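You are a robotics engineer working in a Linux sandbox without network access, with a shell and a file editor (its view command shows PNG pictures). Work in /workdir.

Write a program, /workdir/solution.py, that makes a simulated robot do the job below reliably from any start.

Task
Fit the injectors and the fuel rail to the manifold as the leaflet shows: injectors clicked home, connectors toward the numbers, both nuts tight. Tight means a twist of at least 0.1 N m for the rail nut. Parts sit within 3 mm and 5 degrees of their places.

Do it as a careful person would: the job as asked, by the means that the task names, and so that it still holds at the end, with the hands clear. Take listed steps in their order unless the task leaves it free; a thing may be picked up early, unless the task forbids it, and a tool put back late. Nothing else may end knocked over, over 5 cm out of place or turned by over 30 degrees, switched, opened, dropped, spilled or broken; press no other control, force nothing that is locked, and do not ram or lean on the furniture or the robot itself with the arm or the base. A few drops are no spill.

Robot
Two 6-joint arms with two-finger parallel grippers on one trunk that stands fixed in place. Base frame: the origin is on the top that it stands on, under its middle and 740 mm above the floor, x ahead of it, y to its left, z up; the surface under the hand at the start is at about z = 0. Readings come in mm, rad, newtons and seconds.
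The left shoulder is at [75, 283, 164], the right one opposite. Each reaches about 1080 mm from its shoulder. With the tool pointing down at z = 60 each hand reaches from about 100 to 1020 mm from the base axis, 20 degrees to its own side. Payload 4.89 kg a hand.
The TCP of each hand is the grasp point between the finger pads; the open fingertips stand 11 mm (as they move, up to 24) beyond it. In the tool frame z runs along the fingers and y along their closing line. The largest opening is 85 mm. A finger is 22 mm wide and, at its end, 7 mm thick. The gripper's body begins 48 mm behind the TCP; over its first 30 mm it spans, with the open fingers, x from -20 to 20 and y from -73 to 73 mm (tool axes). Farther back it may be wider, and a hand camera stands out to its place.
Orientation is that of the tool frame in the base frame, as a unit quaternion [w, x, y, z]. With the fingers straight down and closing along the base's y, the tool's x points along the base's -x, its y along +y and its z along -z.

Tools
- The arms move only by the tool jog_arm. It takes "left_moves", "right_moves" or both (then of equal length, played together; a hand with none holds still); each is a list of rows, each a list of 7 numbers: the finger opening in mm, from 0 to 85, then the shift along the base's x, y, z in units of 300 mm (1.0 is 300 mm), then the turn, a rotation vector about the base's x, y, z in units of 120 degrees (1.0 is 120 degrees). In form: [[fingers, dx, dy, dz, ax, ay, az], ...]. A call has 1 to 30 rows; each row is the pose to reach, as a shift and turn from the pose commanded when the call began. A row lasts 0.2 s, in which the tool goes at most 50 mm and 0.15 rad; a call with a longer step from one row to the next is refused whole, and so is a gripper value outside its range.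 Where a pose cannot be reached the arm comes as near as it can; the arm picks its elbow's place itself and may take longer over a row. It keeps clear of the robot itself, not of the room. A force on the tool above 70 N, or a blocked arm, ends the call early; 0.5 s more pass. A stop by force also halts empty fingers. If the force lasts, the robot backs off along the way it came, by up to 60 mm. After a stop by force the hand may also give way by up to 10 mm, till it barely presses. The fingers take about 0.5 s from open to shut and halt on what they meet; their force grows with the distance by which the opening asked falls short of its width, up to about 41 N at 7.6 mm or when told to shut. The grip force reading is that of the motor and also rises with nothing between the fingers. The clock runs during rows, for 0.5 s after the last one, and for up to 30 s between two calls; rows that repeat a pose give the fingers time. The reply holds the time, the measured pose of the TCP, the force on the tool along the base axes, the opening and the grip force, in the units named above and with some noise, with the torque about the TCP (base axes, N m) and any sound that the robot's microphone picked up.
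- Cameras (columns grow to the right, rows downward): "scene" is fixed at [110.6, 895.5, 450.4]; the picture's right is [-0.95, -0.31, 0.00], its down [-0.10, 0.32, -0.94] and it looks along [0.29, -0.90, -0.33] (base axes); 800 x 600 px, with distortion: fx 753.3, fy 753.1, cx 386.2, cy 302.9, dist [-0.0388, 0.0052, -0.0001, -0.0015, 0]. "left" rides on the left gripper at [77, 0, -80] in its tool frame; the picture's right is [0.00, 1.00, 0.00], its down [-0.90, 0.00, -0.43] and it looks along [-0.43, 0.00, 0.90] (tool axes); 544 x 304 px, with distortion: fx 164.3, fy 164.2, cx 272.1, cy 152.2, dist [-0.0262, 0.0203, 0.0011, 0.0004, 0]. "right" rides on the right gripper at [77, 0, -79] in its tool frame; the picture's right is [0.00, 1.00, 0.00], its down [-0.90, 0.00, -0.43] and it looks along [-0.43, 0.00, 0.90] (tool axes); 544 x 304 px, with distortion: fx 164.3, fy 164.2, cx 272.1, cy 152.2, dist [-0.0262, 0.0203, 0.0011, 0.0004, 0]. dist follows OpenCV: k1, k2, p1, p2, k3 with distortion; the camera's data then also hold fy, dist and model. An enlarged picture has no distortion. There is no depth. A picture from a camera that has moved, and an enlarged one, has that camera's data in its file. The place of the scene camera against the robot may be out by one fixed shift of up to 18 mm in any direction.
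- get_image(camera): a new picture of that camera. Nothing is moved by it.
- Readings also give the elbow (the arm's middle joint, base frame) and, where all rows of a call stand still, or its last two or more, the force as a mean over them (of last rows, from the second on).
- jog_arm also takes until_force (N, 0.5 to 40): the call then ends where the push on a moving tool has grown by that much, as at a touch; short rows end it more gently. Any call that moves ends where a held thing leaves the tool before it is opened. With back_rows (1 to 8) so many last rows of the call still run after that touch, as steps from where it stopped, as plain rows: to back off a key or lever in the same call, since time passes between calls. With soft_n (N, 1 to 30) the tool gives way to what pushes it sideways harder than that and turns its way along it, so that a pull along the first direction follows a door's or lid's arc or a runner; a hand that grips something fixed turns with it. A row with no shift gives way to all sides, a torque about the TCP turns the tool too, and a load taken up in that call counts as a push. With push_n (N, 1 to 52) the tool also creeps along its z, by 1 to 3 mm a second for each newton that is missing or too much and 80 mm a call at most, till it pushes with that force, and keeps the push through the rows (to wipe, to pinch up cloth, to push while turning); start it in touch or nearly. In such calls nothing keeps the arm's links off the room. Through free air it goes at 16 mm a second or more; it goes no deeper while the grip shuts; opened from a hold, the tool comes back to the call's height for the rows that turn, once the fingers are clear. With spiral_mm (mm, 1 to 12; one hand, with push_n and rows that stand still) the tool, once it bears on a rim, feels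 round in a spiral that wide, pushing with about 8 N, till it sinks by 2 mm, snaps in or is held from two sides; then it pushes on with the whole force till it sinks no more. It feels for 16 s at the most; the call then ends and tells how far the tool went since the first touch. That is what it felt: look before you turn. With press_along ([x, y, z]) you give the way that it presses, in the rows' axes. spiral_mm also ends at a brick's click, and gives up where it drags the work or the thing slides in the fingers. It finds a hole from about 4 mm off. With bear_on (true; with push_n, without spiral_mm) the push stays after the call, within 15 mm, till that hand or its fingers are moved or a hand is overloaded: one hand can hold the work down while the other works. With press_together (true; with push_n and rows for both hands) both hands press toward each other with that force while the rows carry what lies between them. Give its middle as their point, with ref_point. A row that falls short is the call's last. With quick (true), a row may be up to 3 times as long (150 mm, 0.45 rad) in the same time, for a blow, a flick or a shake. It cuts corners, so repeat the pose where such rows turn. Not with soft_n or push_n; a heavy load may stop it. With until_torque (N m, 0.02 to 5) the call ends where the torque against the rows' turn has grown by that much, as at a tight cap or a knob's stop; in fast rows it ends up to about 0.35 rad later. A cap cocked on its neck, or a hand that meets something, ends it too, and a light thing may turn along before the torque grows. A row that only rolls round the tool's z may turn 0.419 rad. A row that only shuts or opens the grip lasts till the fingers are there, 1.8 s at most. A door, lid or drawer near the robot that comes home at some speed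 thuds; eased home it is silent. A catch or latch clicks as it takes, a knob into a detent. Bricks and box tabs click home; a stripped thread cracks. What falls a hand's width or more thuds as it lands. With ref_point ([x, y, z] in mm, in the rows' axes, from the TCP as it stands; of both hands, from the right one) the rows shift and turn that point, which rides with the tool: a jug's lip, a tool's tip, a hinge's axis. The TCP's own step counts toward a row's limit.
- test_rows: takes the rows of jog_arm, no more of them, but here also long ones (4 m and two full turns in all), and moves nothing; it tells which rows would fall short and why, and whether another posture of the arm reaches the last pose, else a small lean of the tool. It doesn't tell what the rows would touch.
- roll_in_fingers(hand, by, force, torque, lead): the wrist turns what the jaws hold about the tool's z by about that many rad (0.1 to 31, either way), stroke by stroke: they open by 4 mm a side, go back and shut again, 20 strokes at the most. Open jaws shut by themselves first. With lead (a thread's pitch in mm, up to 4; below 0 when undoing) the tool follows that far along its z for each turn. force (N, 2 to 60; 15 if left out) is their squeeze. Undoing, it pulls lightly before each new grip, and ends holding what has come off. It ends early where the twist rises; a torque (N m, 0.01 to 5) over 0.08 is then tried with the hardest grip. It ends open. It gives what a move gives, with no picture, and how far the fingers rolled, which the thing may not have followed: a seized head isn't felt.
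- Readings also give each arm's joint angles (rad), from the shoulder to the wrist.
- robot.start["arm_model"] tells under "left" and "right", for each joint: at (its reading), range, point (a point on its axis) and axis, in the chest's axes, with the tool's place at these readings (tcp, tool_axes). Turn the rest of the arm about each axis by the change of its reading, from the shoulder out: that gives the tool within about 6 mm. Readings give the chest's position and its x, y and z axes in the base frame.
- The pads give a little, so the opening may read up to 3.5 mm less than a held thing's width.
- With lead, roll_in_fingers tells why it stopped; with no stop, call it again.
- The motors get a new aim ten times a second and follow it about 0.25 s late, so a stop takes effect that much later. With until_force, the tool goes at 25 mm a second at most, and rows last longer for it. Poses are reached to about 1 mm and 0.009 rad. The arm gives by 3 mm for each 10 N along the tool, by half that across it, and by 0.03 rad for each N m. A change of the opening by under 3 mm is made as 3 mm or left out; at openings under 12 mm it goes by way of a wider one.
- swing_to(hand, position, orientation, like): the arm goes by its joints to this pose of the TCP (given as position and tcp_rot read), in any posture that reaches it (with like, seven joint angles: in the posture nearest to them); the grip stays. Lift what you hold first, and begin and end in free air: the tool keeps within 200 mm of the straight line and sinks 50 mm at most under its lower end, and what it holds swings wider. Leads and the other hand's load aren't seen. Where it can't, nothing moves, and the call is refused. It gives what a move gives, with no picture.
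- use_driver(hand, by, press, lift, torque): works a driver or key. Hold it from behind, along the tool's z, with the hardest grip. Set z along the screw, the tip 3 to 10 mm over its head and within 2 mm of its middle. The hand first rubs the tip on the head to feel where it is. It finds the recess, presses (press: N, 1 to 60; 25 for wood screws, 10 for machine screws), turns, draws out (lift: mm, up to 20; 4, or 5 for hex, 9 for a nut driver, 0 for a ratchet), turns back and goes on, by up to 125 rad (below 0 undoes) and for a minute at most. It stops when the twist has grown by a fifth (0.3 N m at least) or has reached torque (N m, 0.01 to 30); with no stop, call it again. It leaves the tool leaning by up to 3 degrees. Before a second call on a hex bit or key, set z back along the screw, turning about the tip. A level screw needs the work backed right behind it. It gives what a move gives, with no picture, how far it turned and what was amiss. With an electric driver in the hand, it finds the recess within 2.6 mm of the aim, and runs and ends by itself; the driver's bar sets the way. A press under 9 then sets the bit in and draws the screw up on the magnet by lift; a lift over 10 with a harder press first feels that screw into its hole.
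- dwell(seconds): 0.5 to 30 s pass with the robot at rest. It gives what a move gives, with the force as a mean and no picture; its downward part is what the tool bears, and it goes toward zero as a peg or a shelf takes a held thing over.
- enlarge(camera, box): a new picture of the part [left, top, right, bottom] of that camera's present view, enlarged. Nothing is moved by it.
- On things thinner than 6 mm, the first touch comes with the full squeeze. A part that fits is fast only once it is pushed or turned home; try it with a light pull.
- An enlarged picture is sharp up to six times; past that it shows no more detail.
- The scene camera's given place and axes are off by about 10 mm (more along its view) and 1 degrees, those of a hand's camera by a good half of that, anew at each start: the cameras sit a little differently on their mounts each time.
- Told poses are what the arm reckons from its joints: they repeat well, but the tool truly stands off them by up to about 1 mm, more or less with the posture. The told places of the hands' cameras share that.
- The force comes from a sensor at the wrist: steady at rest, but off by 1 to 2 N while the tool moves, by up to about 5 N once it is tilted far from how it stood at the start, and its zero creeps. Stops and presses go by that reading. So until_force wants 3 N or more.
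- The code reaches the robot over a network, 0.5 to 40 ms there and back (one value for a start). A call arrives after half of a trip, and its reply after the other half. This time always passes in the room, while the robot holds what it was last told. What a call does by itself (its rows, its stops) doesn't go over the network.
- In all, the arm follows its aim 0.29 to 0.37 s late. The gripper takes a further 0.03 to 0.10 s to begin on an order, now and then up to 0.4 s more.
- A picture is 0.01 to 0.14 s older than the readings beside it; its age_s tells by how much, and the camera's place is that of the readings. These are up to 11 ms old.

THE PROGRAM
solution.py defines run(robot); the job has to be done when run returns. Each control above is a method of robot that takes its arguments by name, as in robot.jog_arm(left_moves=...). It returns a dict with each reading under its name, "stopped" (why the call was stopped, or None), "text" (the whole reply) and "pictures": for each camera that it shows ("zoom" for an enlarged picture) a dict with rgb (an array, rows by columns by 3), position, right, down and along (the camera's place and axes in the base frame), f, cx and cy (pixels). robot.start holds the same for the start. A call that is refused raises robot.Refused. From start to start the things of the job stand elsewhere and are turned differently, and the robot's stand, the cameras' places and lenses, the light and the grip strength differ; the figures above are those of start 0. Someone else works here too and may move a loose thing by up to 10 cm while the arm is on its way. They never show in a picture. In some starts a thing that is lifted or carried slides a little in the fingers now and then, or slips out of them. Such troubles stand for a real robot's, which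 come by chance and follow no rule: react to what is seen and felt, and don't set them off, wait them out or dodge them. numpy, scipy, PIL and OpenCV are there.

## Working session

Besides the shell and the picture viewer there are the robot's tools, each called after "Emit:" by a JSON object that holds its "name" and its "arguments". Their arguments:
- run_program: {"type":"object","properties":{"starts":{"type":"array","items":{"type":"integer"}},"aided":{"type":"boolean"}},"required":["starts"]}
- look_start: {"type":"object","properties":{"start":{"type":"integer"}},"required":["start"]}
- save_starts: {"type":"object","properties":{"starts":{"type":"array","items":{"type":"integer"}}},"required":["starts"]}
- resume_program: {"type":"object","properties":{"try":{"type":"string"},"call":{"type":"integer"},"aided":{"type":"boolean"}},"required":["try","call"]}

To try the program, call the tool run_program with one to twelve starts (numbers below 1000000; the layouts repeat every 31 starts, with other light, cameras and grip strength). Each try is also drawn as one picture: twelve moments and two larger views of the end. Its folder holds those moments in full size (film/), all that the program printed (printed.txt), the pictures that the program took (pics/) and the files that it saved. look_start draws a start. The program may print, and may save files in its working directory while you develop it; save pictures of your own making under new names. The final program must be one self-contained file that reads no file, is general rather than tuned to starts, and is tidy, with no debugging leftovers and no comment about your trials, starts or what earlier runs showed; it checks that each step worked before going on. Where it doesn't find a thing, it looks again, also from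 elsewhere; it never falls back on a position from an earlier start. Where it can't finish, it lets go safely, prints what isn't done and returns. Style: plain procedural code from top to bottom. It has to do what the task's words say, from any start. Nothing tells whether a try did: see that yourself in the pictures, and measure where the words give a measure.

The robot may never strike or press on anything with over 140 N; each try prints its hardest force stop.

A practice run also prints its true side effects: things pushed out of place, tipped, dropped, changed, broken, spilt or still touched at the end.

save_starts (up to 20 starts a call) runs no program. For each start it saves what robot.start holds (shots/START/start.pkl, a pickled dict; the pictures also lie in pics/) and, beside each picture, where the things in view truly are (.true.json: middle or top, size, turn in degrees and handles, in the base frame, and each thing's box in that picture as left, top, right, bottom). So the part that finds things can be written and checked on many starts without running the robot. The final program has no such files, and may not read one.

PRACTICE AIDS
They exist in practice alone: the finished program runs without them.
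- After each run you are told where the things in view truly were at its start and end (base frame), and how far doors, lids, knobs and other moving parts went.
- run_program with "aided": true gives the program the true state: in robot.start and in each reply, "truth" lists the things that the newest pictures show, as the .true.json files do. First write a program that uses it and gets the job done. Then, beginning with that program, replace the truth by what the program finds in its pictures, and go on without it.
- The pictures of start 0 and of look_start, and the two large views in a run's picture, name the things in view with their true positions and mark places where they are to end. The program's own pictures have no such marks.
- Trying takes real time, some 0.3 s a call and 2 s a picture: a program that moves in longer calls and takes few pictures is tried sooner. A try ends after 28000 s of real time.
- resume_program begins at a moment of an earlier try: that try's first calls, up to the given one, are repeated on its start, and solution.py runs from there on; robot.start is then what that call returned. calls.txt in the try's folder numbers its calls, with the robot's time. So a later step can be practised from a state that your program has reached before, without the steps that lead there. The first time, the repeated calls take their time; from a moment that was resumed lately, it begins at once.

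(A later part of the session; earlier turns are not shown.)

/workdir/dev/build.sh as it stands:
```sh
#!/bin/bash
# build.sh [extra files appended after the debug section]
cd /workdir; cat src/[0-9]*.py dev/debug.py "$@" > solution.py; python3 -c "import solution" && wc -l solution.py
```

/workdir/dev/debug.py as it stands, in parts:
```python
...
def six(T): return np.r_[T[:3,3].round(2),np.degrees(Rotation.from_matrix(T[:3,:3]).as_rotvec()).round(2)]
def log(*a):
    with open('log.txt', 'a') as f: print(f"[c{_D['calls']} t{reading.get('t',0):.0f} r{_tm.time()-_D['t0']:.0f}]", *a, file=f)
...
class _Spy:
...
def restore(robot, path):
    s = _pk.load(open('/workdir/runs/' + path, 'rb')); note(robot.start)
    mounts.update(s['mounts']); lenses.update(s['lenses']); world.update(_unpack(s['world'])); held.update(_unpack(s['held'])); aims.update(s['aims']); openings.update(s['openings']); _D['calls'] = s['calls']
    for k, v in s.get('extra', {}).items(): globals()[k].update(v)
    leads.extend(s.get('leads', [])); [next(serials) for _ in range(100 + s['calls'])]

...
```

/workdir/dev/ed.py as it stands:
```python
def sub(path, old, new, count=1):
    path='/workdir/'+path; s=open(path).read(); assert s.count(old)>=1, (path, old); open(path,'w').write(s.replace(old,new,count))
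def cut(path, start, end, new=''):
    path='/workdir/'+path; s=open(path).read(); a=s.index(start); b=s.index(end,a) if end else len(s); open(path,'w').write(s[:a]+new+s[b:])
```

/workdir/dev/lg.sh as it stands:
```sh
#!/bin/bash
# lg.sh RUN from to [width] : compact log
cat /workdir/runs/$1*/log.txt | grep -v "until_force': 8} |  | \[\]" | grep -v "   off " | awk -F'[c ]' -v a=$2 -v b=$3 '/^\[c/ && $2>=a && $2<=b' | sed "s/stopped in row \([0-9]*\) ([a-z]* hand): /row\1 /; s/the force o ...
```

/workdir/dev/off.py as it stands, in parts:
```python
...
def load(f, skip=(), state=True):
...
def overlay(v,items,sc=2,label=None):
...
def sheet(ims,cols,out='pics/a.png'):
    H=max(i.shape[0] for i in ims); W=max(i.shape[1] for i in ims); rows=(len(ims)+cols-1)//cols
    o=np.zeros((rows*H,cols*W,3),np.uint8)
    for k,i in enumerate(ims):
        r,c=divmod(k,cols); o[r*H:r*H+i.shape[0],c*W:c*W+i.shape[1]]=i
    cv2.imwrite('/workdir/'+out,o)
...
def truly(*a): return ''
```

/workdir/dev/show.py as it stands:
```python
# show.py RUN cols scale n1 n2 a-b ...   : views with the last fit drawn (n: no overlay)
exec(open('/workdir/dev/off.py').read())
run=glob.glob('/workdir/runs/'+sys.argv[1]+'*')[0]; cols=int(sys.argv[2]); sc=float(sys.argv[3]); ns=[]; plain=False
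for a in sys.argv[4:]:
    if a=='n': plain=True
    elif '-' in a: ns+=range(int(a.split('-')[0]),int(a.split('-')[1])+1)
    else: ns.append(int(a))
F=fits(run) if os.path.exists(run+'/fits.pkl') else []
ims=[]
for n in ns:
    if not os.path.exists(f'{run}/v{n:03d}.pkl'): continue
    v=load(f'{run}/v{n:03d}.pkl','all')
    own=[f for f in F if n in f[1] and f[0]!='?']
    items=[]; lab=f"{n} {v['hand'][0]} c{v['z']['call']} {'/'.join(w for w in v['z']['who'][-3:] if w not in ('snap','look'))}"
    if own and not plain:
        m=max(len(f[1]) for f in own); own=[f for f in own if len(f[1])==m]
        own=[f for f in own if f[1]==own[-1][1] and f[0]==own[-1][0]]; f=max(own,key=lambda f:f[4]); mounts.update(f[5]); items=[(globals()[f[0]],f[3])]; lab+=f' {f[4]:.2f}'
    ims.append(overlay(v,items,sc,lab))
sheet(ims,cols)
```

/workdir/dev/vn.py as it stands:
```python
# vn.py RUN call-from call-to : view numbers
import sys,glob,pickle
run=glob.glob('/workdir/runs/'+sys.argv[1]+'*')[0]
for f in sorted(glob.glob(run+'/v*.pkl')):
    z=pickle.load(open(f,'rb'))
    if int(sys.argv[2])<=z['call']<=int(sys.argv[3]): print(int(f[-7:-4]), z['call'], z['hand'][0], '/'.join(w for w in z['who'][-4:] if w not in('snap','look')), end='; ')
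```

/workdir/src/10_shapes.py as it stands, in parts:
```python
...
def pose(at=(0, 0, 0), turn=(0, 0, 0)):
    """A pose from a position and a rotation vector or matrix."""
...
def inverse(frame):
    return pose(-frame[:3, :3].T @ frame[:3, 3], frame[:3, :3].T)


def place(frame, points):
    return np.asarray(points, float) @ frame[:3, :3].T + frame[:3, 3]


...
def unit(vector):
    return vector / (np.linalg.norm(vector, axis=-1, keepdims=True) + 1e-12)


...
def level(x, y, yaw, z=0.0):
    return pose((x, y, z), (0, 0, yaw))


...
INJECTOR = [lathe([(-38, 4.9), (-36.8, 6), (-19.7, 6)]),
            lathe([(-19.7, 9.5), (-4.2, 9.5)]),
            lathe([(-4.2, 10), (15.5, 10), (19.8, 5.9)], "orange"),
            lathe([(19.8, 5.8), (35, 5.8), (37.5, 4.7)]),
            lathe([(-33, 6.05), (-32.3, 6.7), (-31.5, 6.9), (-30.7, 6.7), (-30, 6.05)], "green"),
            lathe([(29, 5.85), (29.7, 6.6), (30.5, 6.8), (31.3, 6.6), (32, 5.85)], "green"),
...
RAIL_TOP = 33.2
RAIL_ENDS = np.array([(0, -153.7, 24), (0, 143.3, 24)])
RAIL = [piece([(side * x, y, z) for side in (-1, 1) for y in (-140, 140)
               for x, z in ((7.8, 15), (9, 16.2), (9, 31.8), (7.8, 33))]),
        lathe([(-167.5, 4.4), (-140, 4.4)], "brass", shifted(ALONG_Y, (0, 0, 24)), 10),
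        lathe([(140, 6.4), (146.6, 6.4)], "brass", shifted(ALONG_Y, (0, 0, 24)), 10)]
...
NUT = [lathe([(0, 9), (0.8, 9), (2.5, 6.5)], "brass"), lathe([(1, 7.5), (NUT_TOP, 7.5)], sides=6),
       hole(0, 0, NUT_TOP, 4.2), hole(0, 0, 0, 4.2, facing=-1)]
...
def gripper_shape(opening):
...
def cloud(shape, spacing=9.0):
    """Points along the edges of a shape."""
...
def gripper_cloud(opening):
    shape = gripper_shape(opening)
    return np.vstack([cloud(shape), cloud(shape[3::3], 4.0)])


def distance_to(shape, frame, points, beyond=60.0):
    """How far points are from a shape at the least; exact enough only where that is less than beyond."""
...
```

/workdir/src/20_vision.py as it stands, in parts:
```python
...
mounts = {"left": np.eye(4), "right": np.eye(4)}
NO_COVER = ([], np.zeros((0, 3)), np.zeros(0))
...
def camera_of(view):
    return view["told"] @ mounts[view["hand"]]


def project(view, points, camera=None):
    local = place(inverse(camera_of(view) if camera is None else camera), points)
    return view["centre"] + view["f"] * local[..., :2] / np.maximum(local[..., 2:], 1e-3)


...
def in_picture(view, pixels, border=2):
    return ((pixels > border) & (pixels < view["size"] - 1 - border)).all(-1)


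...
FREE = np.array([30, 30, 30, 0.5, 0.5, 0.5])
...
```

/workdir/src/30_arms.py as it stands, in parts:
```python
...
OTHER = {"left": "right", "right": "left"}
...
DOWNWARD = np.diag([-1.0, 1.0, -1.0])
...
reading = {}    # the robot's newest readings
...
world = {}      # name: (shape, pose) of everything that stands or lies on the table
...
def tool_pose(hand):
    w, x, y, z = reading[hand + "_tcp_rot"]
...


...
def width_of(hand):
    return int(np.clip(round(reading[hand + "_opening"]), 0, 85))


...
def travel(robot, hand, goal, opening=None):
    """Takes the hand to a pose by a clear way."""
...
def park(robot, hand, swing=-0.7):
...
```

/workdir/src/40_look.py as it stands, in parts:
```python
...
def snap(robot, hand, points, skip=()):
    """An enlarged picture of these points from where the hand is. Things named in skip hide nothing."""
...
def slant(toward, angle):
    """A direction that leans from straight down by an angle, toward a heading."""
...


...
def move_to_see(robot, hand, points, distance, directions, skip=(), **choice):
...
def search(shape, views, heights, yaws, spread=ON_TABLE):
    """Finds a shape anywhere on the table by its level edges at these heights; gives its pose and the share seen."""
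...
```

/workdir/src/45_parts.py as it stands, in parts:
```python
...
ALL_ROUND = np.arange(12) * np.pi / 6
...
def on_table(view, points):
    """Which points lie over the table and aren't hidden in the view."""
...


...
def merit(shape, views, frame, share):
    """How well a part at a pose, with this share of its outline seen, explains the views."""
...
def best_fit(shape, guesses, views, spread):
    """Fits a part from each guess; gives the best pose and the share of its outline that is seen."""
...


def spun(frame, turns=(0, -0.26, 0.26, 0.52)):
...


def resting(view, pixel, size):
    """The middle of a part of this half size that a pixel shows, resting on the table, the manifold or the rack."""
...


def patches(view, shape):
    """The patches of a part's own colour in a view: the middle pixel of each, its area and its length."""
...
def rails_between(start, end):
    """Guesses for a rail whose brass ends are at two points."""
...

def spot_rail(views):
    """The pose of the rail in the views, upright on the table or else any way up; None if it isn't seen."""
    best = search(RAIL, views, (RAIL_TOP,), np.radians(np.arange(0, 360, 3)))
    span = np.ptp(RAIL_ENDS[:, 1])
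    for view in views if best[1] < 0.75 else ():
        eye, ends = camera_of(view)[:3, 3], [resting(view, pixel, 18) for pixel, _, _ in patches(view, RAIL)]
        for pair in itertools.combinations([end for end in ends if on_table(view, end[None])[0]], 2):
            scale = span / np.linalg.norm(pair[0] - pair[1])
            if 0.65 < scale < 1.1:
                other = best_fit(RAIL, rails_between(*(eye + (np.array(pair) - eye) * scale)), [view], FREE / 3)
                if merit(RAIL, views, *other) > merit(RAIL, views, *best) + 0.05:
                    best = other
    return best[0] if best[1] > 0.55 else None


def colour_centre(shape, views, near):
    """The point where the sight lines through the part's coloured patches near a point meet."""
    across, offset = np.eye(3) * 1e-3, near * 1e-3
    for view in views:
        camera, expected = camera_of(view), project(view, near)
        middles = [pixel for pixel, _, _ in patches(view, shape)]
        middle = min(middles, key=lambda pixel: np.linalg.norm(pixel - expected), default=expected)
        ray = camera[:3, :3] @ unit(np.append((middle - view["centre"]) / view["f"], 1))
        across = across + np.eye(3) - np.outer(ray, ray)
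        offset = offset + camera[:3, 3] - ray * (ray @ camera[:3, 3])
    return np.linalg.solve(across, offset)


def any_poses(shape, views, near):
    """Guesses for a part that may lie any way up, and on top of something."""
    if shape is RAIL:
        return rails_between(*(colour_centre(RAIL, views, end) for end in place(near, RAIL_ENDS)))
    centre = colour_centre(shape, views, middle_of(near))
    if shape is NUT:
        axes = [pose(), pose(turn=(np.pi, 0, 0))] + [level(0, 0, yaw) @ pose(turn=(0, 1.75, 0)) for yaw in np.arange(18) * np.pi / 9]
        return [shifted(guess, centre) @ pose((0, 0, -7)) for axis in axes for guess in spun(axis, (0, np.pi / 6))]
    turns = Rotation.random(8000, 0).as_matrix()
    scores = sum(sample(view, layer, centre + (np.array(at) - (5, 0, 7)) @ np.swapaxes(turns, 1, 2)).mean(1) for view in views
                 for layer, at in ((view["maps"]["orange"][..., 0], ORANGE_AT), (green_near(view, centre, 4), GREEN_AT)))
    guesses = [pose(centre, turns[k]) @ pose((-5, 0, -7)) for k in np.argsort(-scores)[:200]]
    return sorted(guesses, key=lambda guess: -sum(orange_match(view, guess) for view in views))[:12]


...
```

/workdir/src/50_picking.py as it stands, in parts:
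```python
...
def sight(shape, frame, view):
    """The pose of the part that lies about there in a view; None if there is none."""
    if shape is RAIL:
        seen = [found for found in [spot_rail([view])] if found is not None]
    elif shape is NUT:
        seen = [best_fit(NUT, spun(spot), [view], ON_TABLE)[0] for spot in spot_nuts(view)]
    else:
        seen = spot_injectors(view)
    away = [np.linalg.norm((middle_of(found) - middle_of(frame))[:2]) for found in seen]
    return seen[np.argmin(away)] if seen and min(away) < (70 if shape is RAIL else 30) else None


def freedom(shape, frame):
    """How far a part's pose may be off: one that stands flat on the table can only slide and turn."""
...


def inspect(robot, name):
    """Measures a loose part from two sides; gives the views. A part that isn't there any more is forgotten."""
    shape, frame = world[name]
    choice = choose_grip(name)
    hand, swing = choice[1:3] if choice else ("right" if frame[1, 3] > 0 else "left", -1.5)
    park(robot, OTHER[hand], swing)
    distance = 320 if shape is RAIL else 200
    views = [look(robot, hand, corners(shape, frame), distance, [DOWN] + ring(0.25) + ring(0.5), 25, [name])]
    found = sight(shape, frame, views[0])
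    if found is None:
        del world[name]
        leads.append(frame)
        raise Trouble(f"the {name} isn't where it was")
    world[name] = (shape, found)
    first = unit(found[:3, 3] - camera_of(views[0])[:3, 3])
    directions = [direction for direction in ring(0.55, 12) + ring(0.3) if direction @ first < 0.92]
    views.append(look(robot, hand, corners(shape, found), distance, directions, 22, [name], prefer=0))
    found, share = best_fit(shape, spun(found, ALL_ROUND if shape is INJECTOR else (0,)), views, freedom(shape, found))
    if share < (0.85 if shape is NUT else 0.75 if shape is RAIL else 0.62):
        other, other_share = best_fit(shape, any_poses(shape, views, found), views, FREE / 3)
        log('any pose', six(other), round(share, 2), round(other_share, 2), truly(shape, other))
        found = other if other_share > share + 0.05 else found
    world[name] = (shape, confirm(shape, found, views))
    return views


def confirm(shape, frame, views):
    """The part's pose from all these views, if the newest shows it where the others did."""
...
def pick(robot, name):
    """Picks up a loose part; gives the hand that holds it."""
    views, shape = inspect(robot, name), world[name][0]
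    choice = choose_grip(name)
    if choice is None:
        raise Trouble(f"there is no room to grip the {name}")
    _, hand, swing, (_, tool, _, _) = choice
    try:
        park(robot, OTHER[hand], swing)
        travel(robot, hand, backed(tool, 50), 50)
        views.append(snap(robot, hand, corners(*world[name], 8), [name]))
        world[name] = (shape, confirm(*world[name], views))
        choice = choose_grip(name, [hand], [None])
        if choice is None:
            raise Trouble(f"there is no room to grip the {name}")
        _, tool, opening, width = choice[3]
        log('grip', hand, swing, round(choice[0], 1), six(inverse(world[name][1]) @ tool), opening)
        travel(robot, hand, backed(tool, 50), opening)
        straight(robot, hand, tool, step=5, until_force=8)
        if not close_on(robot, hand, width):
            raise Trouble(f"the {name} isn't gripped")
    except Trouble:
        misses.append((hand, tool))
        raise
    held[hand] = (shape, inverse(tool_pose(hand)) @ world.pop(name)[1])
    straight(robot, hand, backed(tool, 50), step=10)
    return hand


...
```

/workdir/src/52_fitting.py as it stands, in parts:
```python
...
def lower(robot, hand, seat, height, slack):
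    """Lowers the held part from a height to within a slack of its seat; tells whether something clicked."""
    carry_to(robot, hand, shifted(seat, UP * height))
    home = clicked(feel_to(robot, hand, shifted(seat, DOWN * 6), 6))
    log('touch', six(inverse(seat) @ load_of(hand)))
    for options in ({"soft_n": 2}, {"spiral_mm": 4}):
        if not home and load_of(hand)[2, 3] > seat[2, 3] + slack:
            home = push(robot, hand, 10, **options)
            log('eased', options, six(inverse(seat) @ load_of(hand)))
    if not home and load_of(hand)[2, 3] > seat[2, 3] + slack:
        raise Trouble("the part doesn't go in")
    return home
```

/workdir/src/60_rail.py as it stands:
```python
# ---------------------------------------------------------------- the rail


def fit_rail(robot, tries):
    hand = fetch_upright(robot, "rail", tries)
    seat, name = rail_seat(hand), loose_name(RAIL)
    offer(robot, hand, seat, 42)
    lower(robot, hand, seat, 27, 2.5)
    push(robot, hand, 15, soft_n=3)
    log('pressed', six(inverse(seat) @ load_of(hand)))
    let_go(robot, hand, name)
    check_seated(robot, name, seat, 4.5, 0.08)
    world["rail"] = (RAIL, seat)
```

```bash
cd /workdir && cat > /tmp/e2.py <<'EOF'
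exec(open('/workdir/dev/ed.py').read())
cut('src/45_parts.py','def spot_rail(','def colour_centre(','''def spot_rail(views, expected=None):
    """The pose of the rail in the views, upright on the table or else any way up; None if it isn't seen."""
    best = search(RAIL, views, (RAIL_TOP,), np.radians(np.arange(0, 360, 3)))
    for view in views if best[1] < 0.75 else ():
        eye, ends = camera_of(view)[:3, 3], [resting(view, pixel, 18) for pixel, _, _ in patches(view, RAIL)]
        pairs = [] if expected is None else [place(expected, RAIL_ENDS)]
        for pair in itertools.combinations([end for end in ends if on_table(view, end[None])[0]], 2):
            scale = np.ptp(RAIL_ENDS[:, 1]) / np.linalg.norm(pair[0] - pair[1])
            if 0.65 < scale < 1.1:
                pairs.append(eye + (np.array(pair) - eye) * scale)
        for pair in pairs:
            other = best_fit(RAIL, rails_between(*pair), [view], FREE / 3)
            if merit(RAIL, views, *other) > merit(RAIL, views, *best) + 0.05:
                best = other
    return best[0] if best[1] > 0.5 else None


''')
sub('src/45_parts.py','return rails_between(*(colour_centre(RAIL, views, end) for end in place(near, RAIL_ENDS)))','return rails_between(*place(near, RAIL_ENDS))')
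sub('src/50_picking.py','[spot_rail([view])]','[spot_rail([view], frame)]')
cut('src/50_picking.py','    found, share = best_fit(shape, spun(found, ALL_ROUND','    return views','''    best = best_fit(shape, spun(found, ALL_ROUND if shape is INJECTOR else (0,)), views, freedom(shape, found))
    if best[1] < (0.85 if shape is NUT else 0.7 if shape is RAIL else 0.62):
        other = best_fit(shape, any_poses(shape, views, best[0]), views, FREE / 3)
        log('any pose', six(other[0]), round(best[1], 2), round(other[1], 2), truly(shape, other[0]))
        if merit(shape, views, *other) > merit(shape, views, *best) + 0.05:
            best = other
    world[name] = (shape, confirm(shape, best[0], views))
''')
sub('src/50_picking.py','held[hand] = (shape, inverse(tool_pose(hand)) @ world.pop(name)[1])','held[hand] = (shape, inverse(tool) @ world.pop(name)[1])')
sub('src/52_fitting.py','for options in ({"soft_n": 2}, {"spiral_mm": 4}):','for options in ({"soft_n": 2}, {"soft_n": 2}, {"spiral_mm": 4}):')
sub('src/60_rail.py','27, 2.5)','27, 3.5)')
EOF
python3 /tmp/e2.py; dev/lg.sh 023_start11 224 245; dev/lg.sh 023_start11 283 300; dev/lg.sh 023_start12 298 315; grep -h "until_force': 8" runs/023_start1[12]/log.txt | grep "^\[c\(233\|290\|305\) " | cut -c1-260
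```

```text
[c228 t440] any pose [227.09 172.08 -0.02 0.8 1.33 3.73] 0.82 0.84 T-me [0.7 0. 0. ] yaw 36.0 tilt 0/2
[c228 t440] confirm [227.34 171.9 -0. -0. 0. 3.32] 0.82 1.0 [-0. 0. -0. -0. 0. -0.01] T-me [0.7 0.1 0. ] yaw 36.0 tilt 0/0
[c231 t450] confirm [227.48 171.58 -0. -0. 0. 4.5 ] 0.95 0.66 [ 0.12 -0.33 -0. -0. 0. 1.18] T-me [0.5 0.4 0. ] yaw 36.0 tilt 0/0
[c231 t450] grip left -0.7 0.4 [ -0. 0. 28.25 0. 180. 0. ] 28
[c233 t452] jog_arm left {'until_force': 8} | row9 FORCE | [] [227.9, 171.2, 45.8] F [-0.4, -0.4, 0.0] M [0.04, -0.08, 0.0] op 28.1 0.1
[c233 t454] TROUBLE the first nut the left hand stopped short: row9 FORCE 
[c234 t454] jog_arm left {'until_force': 25} | | [] [227.2, 171.5, 106.1] F [-0.4, 0.4, -0.7] M [-0.06, -0.06, 0.0] op 28.1 0.1
[c238 t462] confirm [161.52 124.87 -0. 0. -0. 27.63] 0.86 0.89 [-0. 0. -0. -0. -0. -0.] T-me [0.5 1.1 0. ] yaw -122.0 tilt 0/0
[c240 t464] confirm [161.5 124.8 -0. -0. -0. 27.65] 0.94 0.98 [-0.06 -0.05 -0. -0. -0. 0.02] T-me [0.5 1.2 0. ] yaw -122.0 tilt 0/0
[c240 t464] grip left -0.7 0.4 [ 0. -0. 28.25 -90. -155.88 -0. ] 28
[c285 t689] confirm [227.61 171.49 -0. -0. -0. 5.56] 0.88 0.97 [-0. 0. -0. -0. -0. 0.03] T-me [0.4 0.5 0. ] yaw 36.0 tilt 0/0
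[c288 t698] confirm [227.85 171.47 -0. -0. -0. 5.26] 0.98 0.87 [ 0.23 -0.03 -0. -0. -0. -0.29] T-me [0.2 0.5 0. ] yaw 36.0 tilt 0/0
[c288 t698] grip right -1.5 0.9 [ 0. 0. 28.25 -0. -180. 0. ] 28
[c290 t699] jog_arm right {'until_force': 8} | row8 FORCE | [] [228.0, 172.0, 46.9] F [0.7, -0.1, 0.6] M [0.02, 0.1, -0.02] op 28.1 0.0
[c290 t701] TROUBLE the second nut the right hand stopped short: row8 FORCE 
[c291 t701] jog_arm right {'until_force': 25} | | [] [227.6, 171.9, 107.2] F [0.7, -0.5, 0.6] M [0.08, 0.1, -0.04] op 28.1 0.0
[c296 t713] confirm [227.69 171.53 -0. -0. -0. 5.34] 0.88 0.99 [-0. 0. -0. -0. -0. 0.01] T-me [0.3 0.5 0. ] yaw 36.0 tilt 0/0
[c299 t718] confirm [227.69 171.66 -0. -0. -0. 6.07] 0.98 0.97 [ 0.02 0.14 -0. -0. 0. 0.73] T-me [0.3 0.3 0. ] yaw 36.0 tilt 0/0
[c299 t718] grip right -2.2 5.8 [ -5.33 9.24 27.52 140.19 -80.94 35.8 ] 28
[c301 t766] confirm [ 311.48 -148.63 0. -0. 0. 5.48] 0.88 0.99 [ 0. 0. 0. -0. 0. -0.] T-me [-0.5 -0.4 -0. ] yaw -84.0 tilt 0/0
[c303 t773] confirm [ 311.26 -148.53 0. 0. 0. 5.6 ] 0.95 0.81 [-0.21 0.11 -0. 0. 0. 0.12] T-me [-0.3 -0.5 -0. ] yaw -84.0 tilt 0/0
[c303 t773] grip right -0.7 2.1 [ -2.75 -4.77 29.56 -83.64 144.86 10.51] 28
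[c305 t775] jog_arm right {'until_force': 8} | row11 FORCE | [] [308.9, -154.3, 32.3] F [0.3, 0.3, -0.8] M [-0.03, 0.01, 0.02] op 28.0 0.1
[c305 t778] TROUBLE the second nut the right hand stopped short: row11 FORCE 
[c306 t778] jog_arm right {'until_force': 25} | | [] [302.9, -167.7, 89.7] F [0.0, -0.7, -1.5] M [0.13, -0.07, 0.02] op 28.0 0.2
[c312 t797] any pose [ 311.09 -147.36 0.37 0.82 -0.71 5.93] 0.81 0.79 T-me [-0. -1.5 -0.4] yaw -84.0 tilt 0/1
[c312 t797] confirm [ 311.06 -147.44 0. 0. -0. 6.54] 0.81 0.98 [ 0. 0. 0. 0. -0. 0.] T-me [-0.1 -1.6 -0. ] yaw -84.0 tilt 0/0
[c233 t452 r532]    jog_arm left {'until_force': 8} | stopped in row 9 (left hand): the force on the tool changed by as much as w | [] [227.9, 171.2, 45.8] F [-0.4, -0.4, 0.0] M [0.04, -0.08, 0.0] op 28.1 0.1
[c290 t699 r782]    jog_arm right {'until_force': 8} | stopped in row 8 (right hand): the force on the tool changed by as much as  | [] [228.0, 172.0, 46.9] F [0.7, -0.1, 0.6] M [0.02, 0.1, -0.02] op 28.1 0.0
[c305 t775 r841]    jog_arm right {'until_force': 8} | stopped in row 11 (right hand): the force on the tool changed by as much as | [] [308.9, -154.3, 32.3] F [0.3, 0.3, -0.8] M [-0.03, 0.01, 0.02] op 28.0 0.1
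```

```bash
cd /workdir && cat > /tmp/t.py <<'EOF'
exec(open('/workdir/dev/off.py').read())
for run,c,hand,dz in (('023_start11',233,'left',0),('023_start11',290,'right',0),('023_start12',305,'right',0)):
    fs=sorted(glob.glob(f'runs/{run}/v*.pkl')); f=[f for f in fs if pickle.load(open(f,'rb'))['call']<=c][-1]
    v=load(f); print(f, [ (n,six(T)) for n,(s,T) in world.items() if n in('manifold','rail') or 'nut' in n])
    s=pickle.load(open(f'runs/{run}/state{c:04d}.pkl','rb')); tool=s['aims'][hand]; print(six(tool))
    M=world['manifold'][1]; print('tool in manifold', (inverse(M)@tool).round(2))
    P=place(tool,gripper_cloud(28))
    for n,(sh,T) in world.items():
        d=distance_to(sh,T,P); 
        if d.min()<25: print(n, d.min().round(1), 'tool pt', gripper_cloud(28)[d.argmin()].round(0), 'in thing', place(inverse(T),P[d.argmin()]).round(0))
    G=gripper_shape(28)
    for n,(sh,T) in world.items():
        Q=place(T,cloud(sh,3)); d=distance_to(G,tool,Q)
        if d.min()<25: print('  rev',n, d.min().round(1), 'tool pt', place(inverse(tool),Q[d.argmin()]).round(0), 'in thing', place(inverse(T),Q[d.argmin()]).round(0))
EOF
python3 /tmp/t.py
```

```text
runs/023_start11/v078.pkl [('manifold', array([284.77, 129.12,   0.  ,   0.  ,   0.  ,   0.03])), ('loose nut 5', array([160.89, 122.64,   0.  ,   0.  ,   0.  ,   0.  ])), ('loose nut 6', array([227.34, 171.9 ,  -0.  ,  -0.  ,   0.  ,   3.32])), ('rail', array([285.46, 129.71,  96.  ,   0.  ,   0.  ,  -0.08]))]
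[227.9  171.2   45.8   -6.65 179.53   0.  ]
tool in manifold [[ -1.    -0.07   0.01 -56.84]
 [ -0.07   1.     0.    42.11]
 [ -0.01  -0.    -1.    45.8 ]
 [  0.     0.     0.     1.  ]]
manifold 14.0 tool pt [-11. -21.  24.] in thing [-44.  22.  22.]
loose nut 6 8.1 tool pt [ 7. 14. 24.] in thing [-7. 13. 22.]
injector 1 17.6 tool pt [-14.  47. -20.] in thing [46. 24. -6.]
injector 2 9.7 tool pt [-20. -15. -26.] in thing [36.  9.  0.]
injector 3 17.1 tool pt [-17. -59. -49.] in thing [ 35. -23.  23.]
rail 18.8 tool pt [-39.   0. -98.] in thing [-19.  44.  48.]
  rev manifold 14.1 tool pt [-24. -35.  38.] in thing [-30.   9.   8.]
  rev loose nut 6 8.1 tool pt [ 4.  7. 32.] in thing [-4.  6. 14.]
  rev injector 1 19.2 tool pt [-39.  61. -33.] in thing [23.  8.  7.]
  rev injector 2 12.1 tool pt [-32. -14. -31.] in thing [24.  8.  5.]
  rev injector 3 17.9 tool pt [-31. -75. -40.] in thing [20. -8. 14.]
  rev rail 16.3 tool pt [-47. -27. -82.] in thing [-9. 18. 32.]
runs/023_start11/v090.pkl [('manifold', array([284.77, 129.12,   0.  ,   0.  ,   0.  ,   0.03])), ('loose nut 6', array([227.61, 171.49,  -0.  ,  -0.  ,  -0.  ,   5.56])), ('rail', array([285.46, 129.71,  96.  ,   0.  ,   0.  ,  -0.08])), ('nut 1', array([320.26, 205.1 , 130.06,   0.  ,   0.  ,  37.14]))]
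[ 228.    172.     46.9     8.63 -179.68   -0.  ]
tool in manifold [[ -1.    -0.1   -0.   -56.74]
 [ -0.1    1.    -0.    42.91]
 [  0.     0.    -1.    46.9 ]
 [  0.     0.     0.     1.  ]]
manifold 15.0 tool pt [-11. -21.  24.] in thing [-44.  23.  23.]
loose nut 6 9.2 tool pt [ -7. -14.  24.] in thing [  8. -14.  23.]
injector 1 18.5 tool pt [-14.  47. -20.] in thing [47. 23. -5.]
injector 2 9.5 tool pt [-20. -15. -26.] in thing [35.  8.  1.]
injector 3 16.1 tool pt [-17. -59. -49.] in thing [ 34. -24.  24.]
rail 18.8 tool pt [-39.   0. -98.] in thing [-19.  46.  49.]
  rev manifold 15.0 tool pt [-26. -10.  39.] in thing [-30.  36.   8.]
  rev loose nut 6 9.2 tool pt [-5. -5. 33.] in thing [ 5. -4. 14.]
  rev injector 1 18.6 tool pt [-39.  60. -30.] in thing [24.  8.  5.]
  rev injector 2 11.4 tool pt [-31. -16. -30.] in thing [24.  8.  5.]
  rev injector 3 19.5 tool pt [-29. -76. -39.] in thing [20. -8. 14.]
  rev rail 17.0 tool pt [-50.  19. -81.] in thing [-9. 66. 32.]
runs/023_start12/v093.pkl [('manifold', array([334.88,  30.89,   0.  ,   0.  ,   0.  ,   0.19])), ('loose nut 5', array([ 311.48, -148.63,    0.  ,   -0.  ,    0.  ,    5.48])), ('rail', array([336.41,  30.34,  96.  ,   0.  ,   0.  ,   0.01])), ('nut 1', array([370.16, 106.92, 130.48,   0.  ,   0.  , -20.77]))]
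[ 308.9  -154.3    32.3   -90.78  140.55   11.47]
tool in manifold [[  -0.4    -0.91    0.11  -26.59]
 [  -0.88    0.41    0.23 -185.1 ]
 [  -0.25   -0.     -0.97   32.3 ]
 [   0.      0.      0.      1.  ]]
manifold 3.7 tool pt [-7. 14. 24.] in thing [ -34. -167.   11.]
loose nut 5 7.4 tool pt [ 7. 14. 24.] in thing [-16.   1.   8.]
rail 15.8 tool pt [-34. -15. -98.] in thing [ -10. -183.   40.]
  rev manifold 4.0 tool pt [-11.  12.  28.] in thing [ -30. -164.    8.]
  rev loose nut 5 7.1 tool pt [ 3.  8. 31.] in thing [-7.  2.  2.]
  rev rail 15.7 tool pt [-49. -17. -82.] in thing [  -1. -168.   28.]
```

```bash
cd /workdir && cat > /tmp/t.py <<'EOF'
exec(open('/workdir/dev/off.py').read())
# find views where the other gripper is seen from the side
best=[]
for f in sorted(glob.glob('runs/023_start1[0-3]/v*.pkl')):
    z=pickle.load(open(f,'rb')); mounts.update(z['mounts']); reading.clear(); reading.update(z['reading'])
    o=OTHER[z['hand']]; p=z['picture']
    try: T=tool_pose(o)
    except KeyError: continue
    v={'hand':z['hand'],'told':pose(p['position'],np.array([p['right'],p['down'],p['along']]).T),'f':p['f'],'centre':np.array([p['cx'],p['cy']]),'size':np.array(p['rgb'].shape[1::-1])}
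    P=place(T,[(-60,0,-90),(60,0,-90),(0,0,-130),(0,0,-40)]); px=project(v,P)
    if in_picture(v,px).all():
        d=unit(place(inverse(T),camera_of(v)[:3,3])-(0,0,-90)); best.append((np.linalg.norm(px[0]-px[1])*(1-abs(d[2])),f,d.round(2)))
best.sort(key=lambda b:-b[0]); print(best[:8])
ims=[]
for _,f,_ in best[:4]:
    v=load(f,'all'); v['cover']=NO_COVER; o=OTHER[v['hand']]
    ims.append(overlay(v,[(gripper_shape(width_of(o)),tool_pose(o))],1.6,f))
sheet(ims,2)
EOF
python3 /tmp/t.py
```

```text
[]Traceback (most recent call last):
  File "/tmp/t.py", line 18, in <module>
    sheet(ims,2)
    ~~~~~^^^^^^^
  File "<string>", line 24, in sheet
ValueError: max() iterable argument is empty
```

View /workdir/pics/a.png

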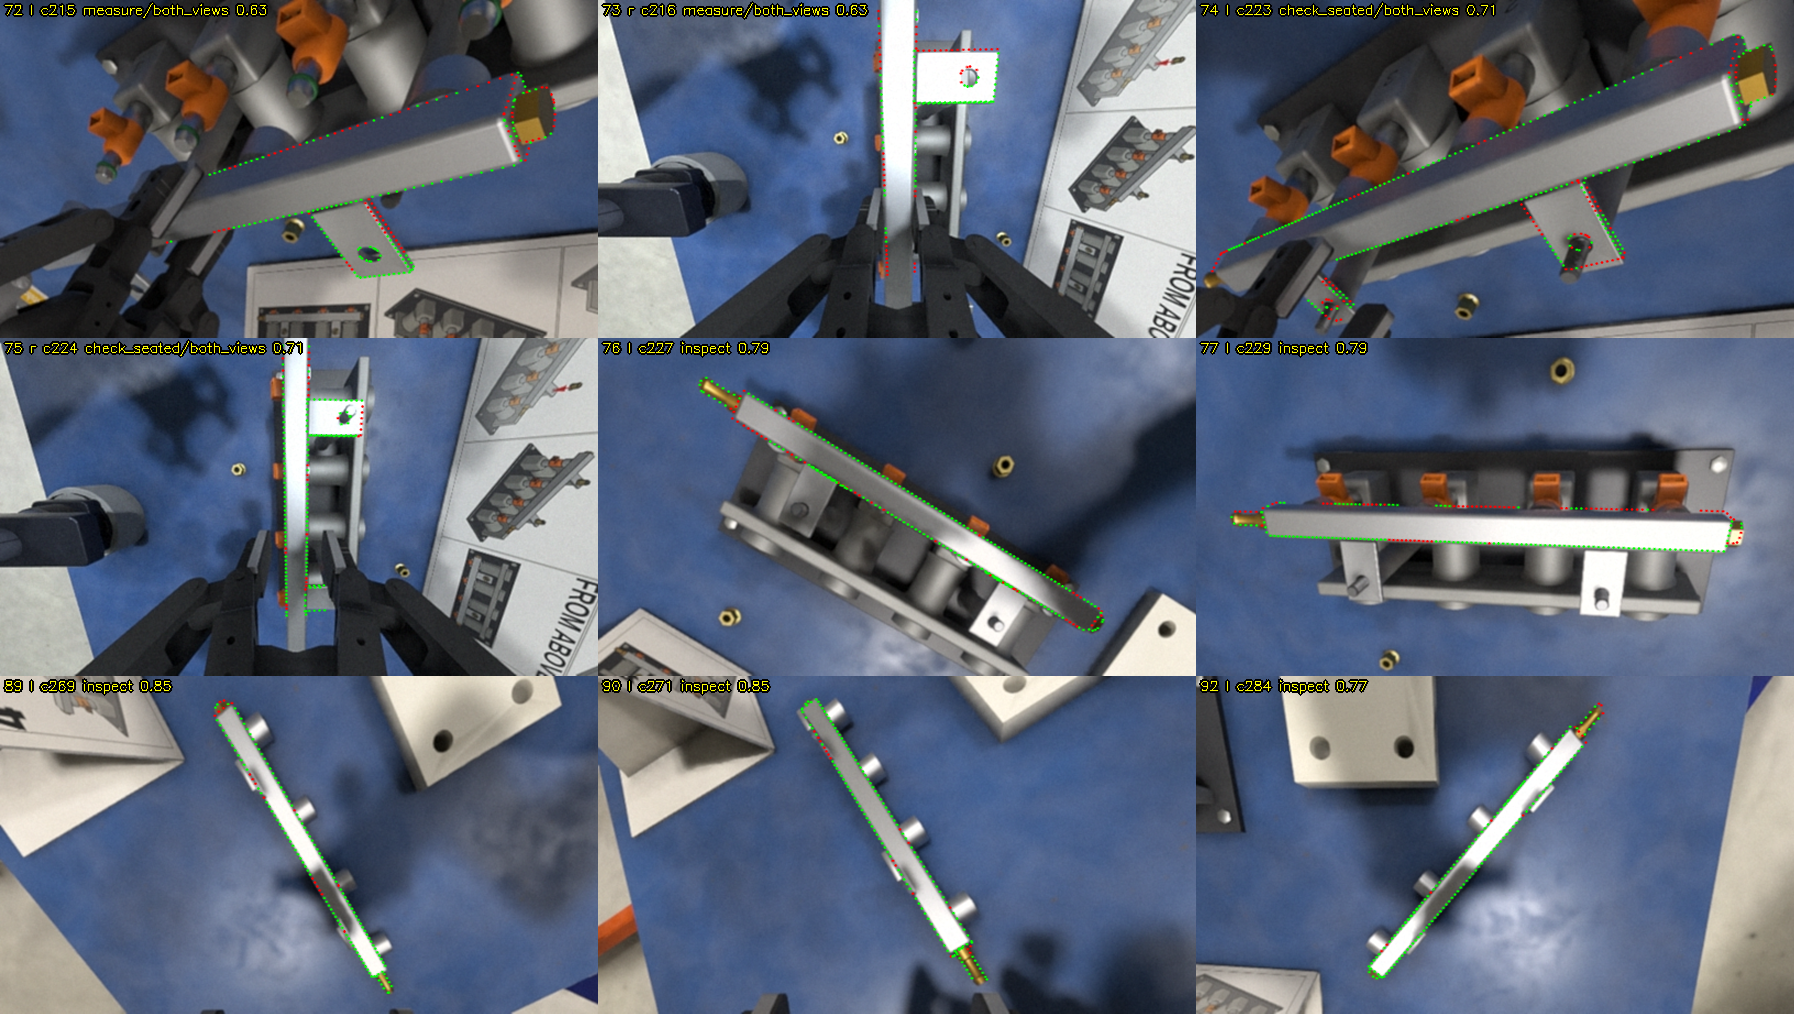

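```bash
cd /workdir && ls runs/021_start1/state* | head -3; cat > dev/x6.py <<'EOF'
def run(robot):
    robot=_Spy(robot); restore(robot,'STATE')
    park(robot,'right')
    for yaw in (0,np.pi/2,-np.pi/2+0.001):
        T=level(300,120,yaw,300)@pose(turn=DOWNWARD)
        travel(robot,'left',T,28)
        P=place(T,list(itertools.product((-100,100),(-80,80),(-190,20))))
        move_to_see(robot,'right',P,300,[slant(np.pi/2+d,1.5) for d in (0,0.2,-0.2,-0.4)]+[slant(np.pi/2+d,1.3) for d in (0,0.2,-0.2,-0.4)])
        snap(robot,'right',P)
EOF
S=$(ls runs/021_start1/state* | head -1); sed -i "s#STATE#${S#runs/}#" dev/x6.py; dev/build.sh dev/x6.py
```

```text
runs/021_start1/state0052.pkl
runs/021_start1/state0068.pkl
runs/021_start1/state0080.pkl
1904 solution.py
```

Emit:
{"name": "resume_program", "arguments": {"try": "021_start1", "call": 52, "aided": true}}

```text
start 1: the program ran to its end; ended at 123 s after 11 calls; force stops 0; side effects: none; picture: runs/024_start1/film.png
truly, at the start (base frame, mm): fuel rail middle [404.0, -295.0, 17.0], turned 62.0 degrees; orange injector middle [224.0, 73.0, 9.0], turned -49.0 degrees; orange injector middle [318.0, -42.0, 17.0], turned -104.0 degrees; orange injector middle [317.0, 419.0, 9.0], turned 67.0 degrees; orange injector middle [179.0, 214.0, 9.0], turned 53.0 degrees; rail nut middle [200.0, -79.0, 7.0], turned -75.0 degrees; rail nut middle [248.0, -98.0, 7.0], turned -66.0 degrees; fuel rail leaflet middle [637.0, 123.0, 133.0], turned -98.0 degrees
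truly, at the end (base frame, mm): fuel rail middle [404.0, -295.0, 17.0], turned 62.0 degrees; orange injector middle [224.0, 73.0, 9.0], turned -49.0 degrees; orange injector middle [318.0, -42.0, 17.0], turned -104.0 degrees; orange injector middle [317.0, 419.0, 9.0], turned 67.0 degrees; orange injector middle [179.0, 214.0, 9.0], turned 53.0 degrees; rail nut middle [200.0, -79.0, 7.0], turned -75.0 degrees; rail nut middle [248.0, -98.0, 7.0], turned -66.0 degrees; fuel rail leaflet middle [637.0, 123.0, 133.0], turned -98.0 degrees
```

```bash
cd /workdir && cat > /tmp/t.py <<'EOF'
exec(open('/workdir/dev/off.py').read())
ims=[]
for f in sorted(glob.glob('runs/024_start1/v*.pkl')):
    v=load(f,'all'); v['cover']=NO_COVER; o=OTHER[v['hand']]
    ims.append(overlay(v,[(gripper_shape(width_of(o)),tool_pose(o))],1.8,f))
sheet(ims,2)
EOF
python3 /tmp/t.py
```

```text
(no output)
```

View /workdir/pics/a.png

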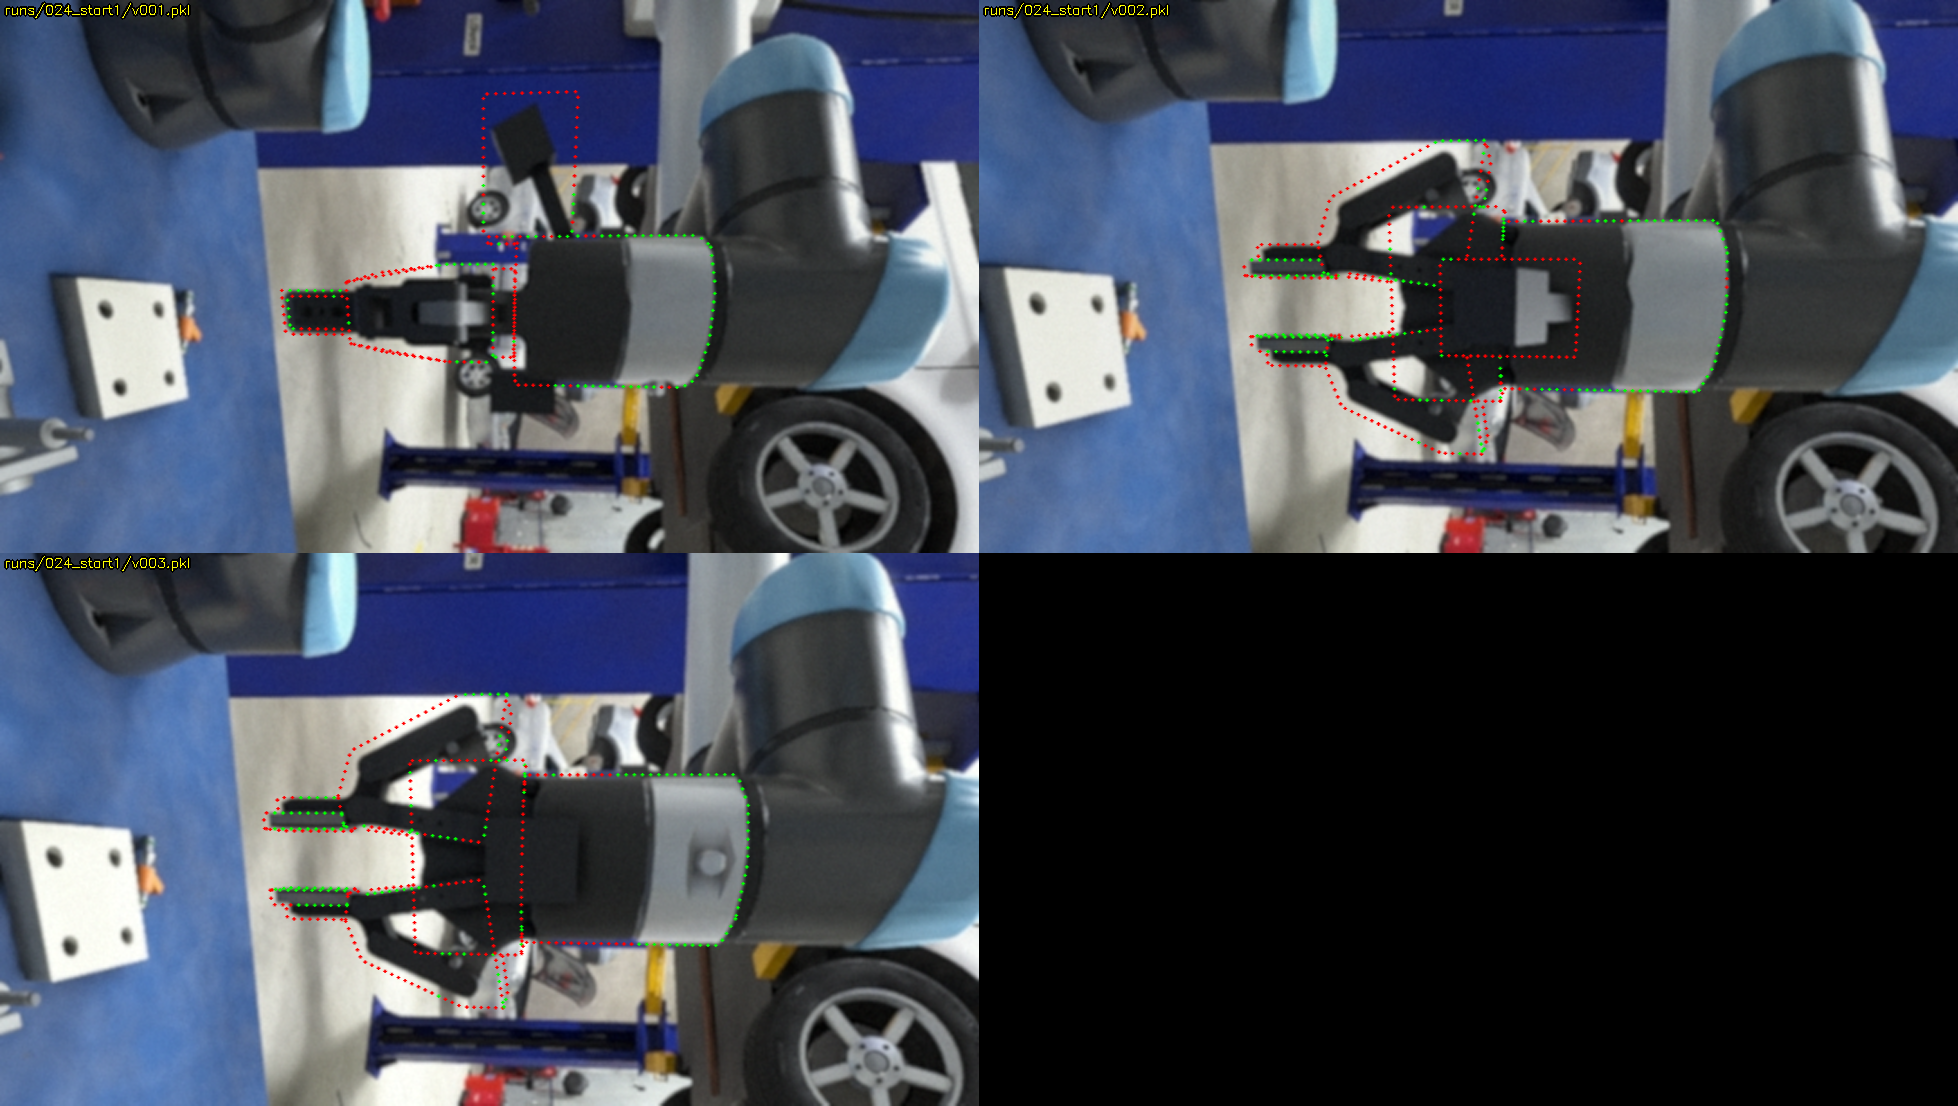

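```bash
cd /workdir && dev/lg.sh 023_start18 55 82 | cut -c1-170; python3 dev/vn.py 023_start18 60 70; python3 dev/show.py 023_start18 2 1.3 $(python3 dev/vn.py 023_start18 66 68 | tr ';' '\n' | awk '{print $1}' | tr '\n' ' ')
```

```text
[c57 t114] confirm [108.03 114.83 9.27 87.21 -30.03 -37.03] 0.71 0.62 [-0. -0.01 0. 0.01 0. 0.13] T-me [ 0.8 -0.1 0.3] yaw -43.0 tilt 90/90
[c59 t121] confirm [108.02 114.89 9.53 87.53 -29.18 -37.95] 0.76 0.82 [-0.07 0.25 -0.03 -0.07 -0.03 -1.15] T-me [ 0.9 -0.2 0.2] yaw -43.0 tilt 90/90
[c59 t121] grip right -0.7 0.7 [ -1.7 16.56 -17.01 73.55 -66.39 73.59] 32
[c68 t138] measured [ -1.41 -0.91 -1.33 0.14 1.09 -18.79] 0.09 T-me [-14.4 -5.3 -11.7] yaw 112.0 tilt 132/62
[c68 t138] measured anew [ 2.68 -3.28 -2.94 15.05 -1.65 -3.18] 0.07 T-me [-10.6 -4.1 -14.2] yaw 112.0 tilt 132/73
[c68 t138] TROUBLE the first injector the part isn't seen in the hand
[c72 t144] measured [ -1.32 -0.84 -1.78 -0.23 1.13 -19.29] 0.07 T-me [-14.2 -5. -11.5] yaw 112.0 tilt 132/62
[c72 t144] measured anew [-0.47 -4.71 -3.2 12.4 3.86 -3.88] 0.09 T-me [-11.4 -4.7 -10.7] yaw 112.0 tilt 132/67
[c72 t144] TROUBLE the first injector the part isn't seen in the hand
[c76 t150] measured [ -1.42 -0.81 -1.47 0.18 1.15 -19.1 ] 0.08 T-me [-14.4 -5.2 -11.6] yaw 112.0 tilt 132/62
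[c76 t150] measured anew [-0.46 -4.71 -3.1 12.34 3.93 -4.05] 0.08 T-me [-11.4 -4.8 -10.8] yaw 112.0 tilt 132/67
[c76 t150] TROUBLE the first injector the part isn't seen in the hand
[c78 t158] jog_arm right {'until_force': 5} | row3 FORCE | [] [161.7, 7.9, 65.2] F [0.4, 0.0, 0.3] M [0.01, 0.07, 0.01] op 18.8 42.5
28 67 l hand_over/measure/both_views; 29 68 r hand_over/measure/both_views; 
```

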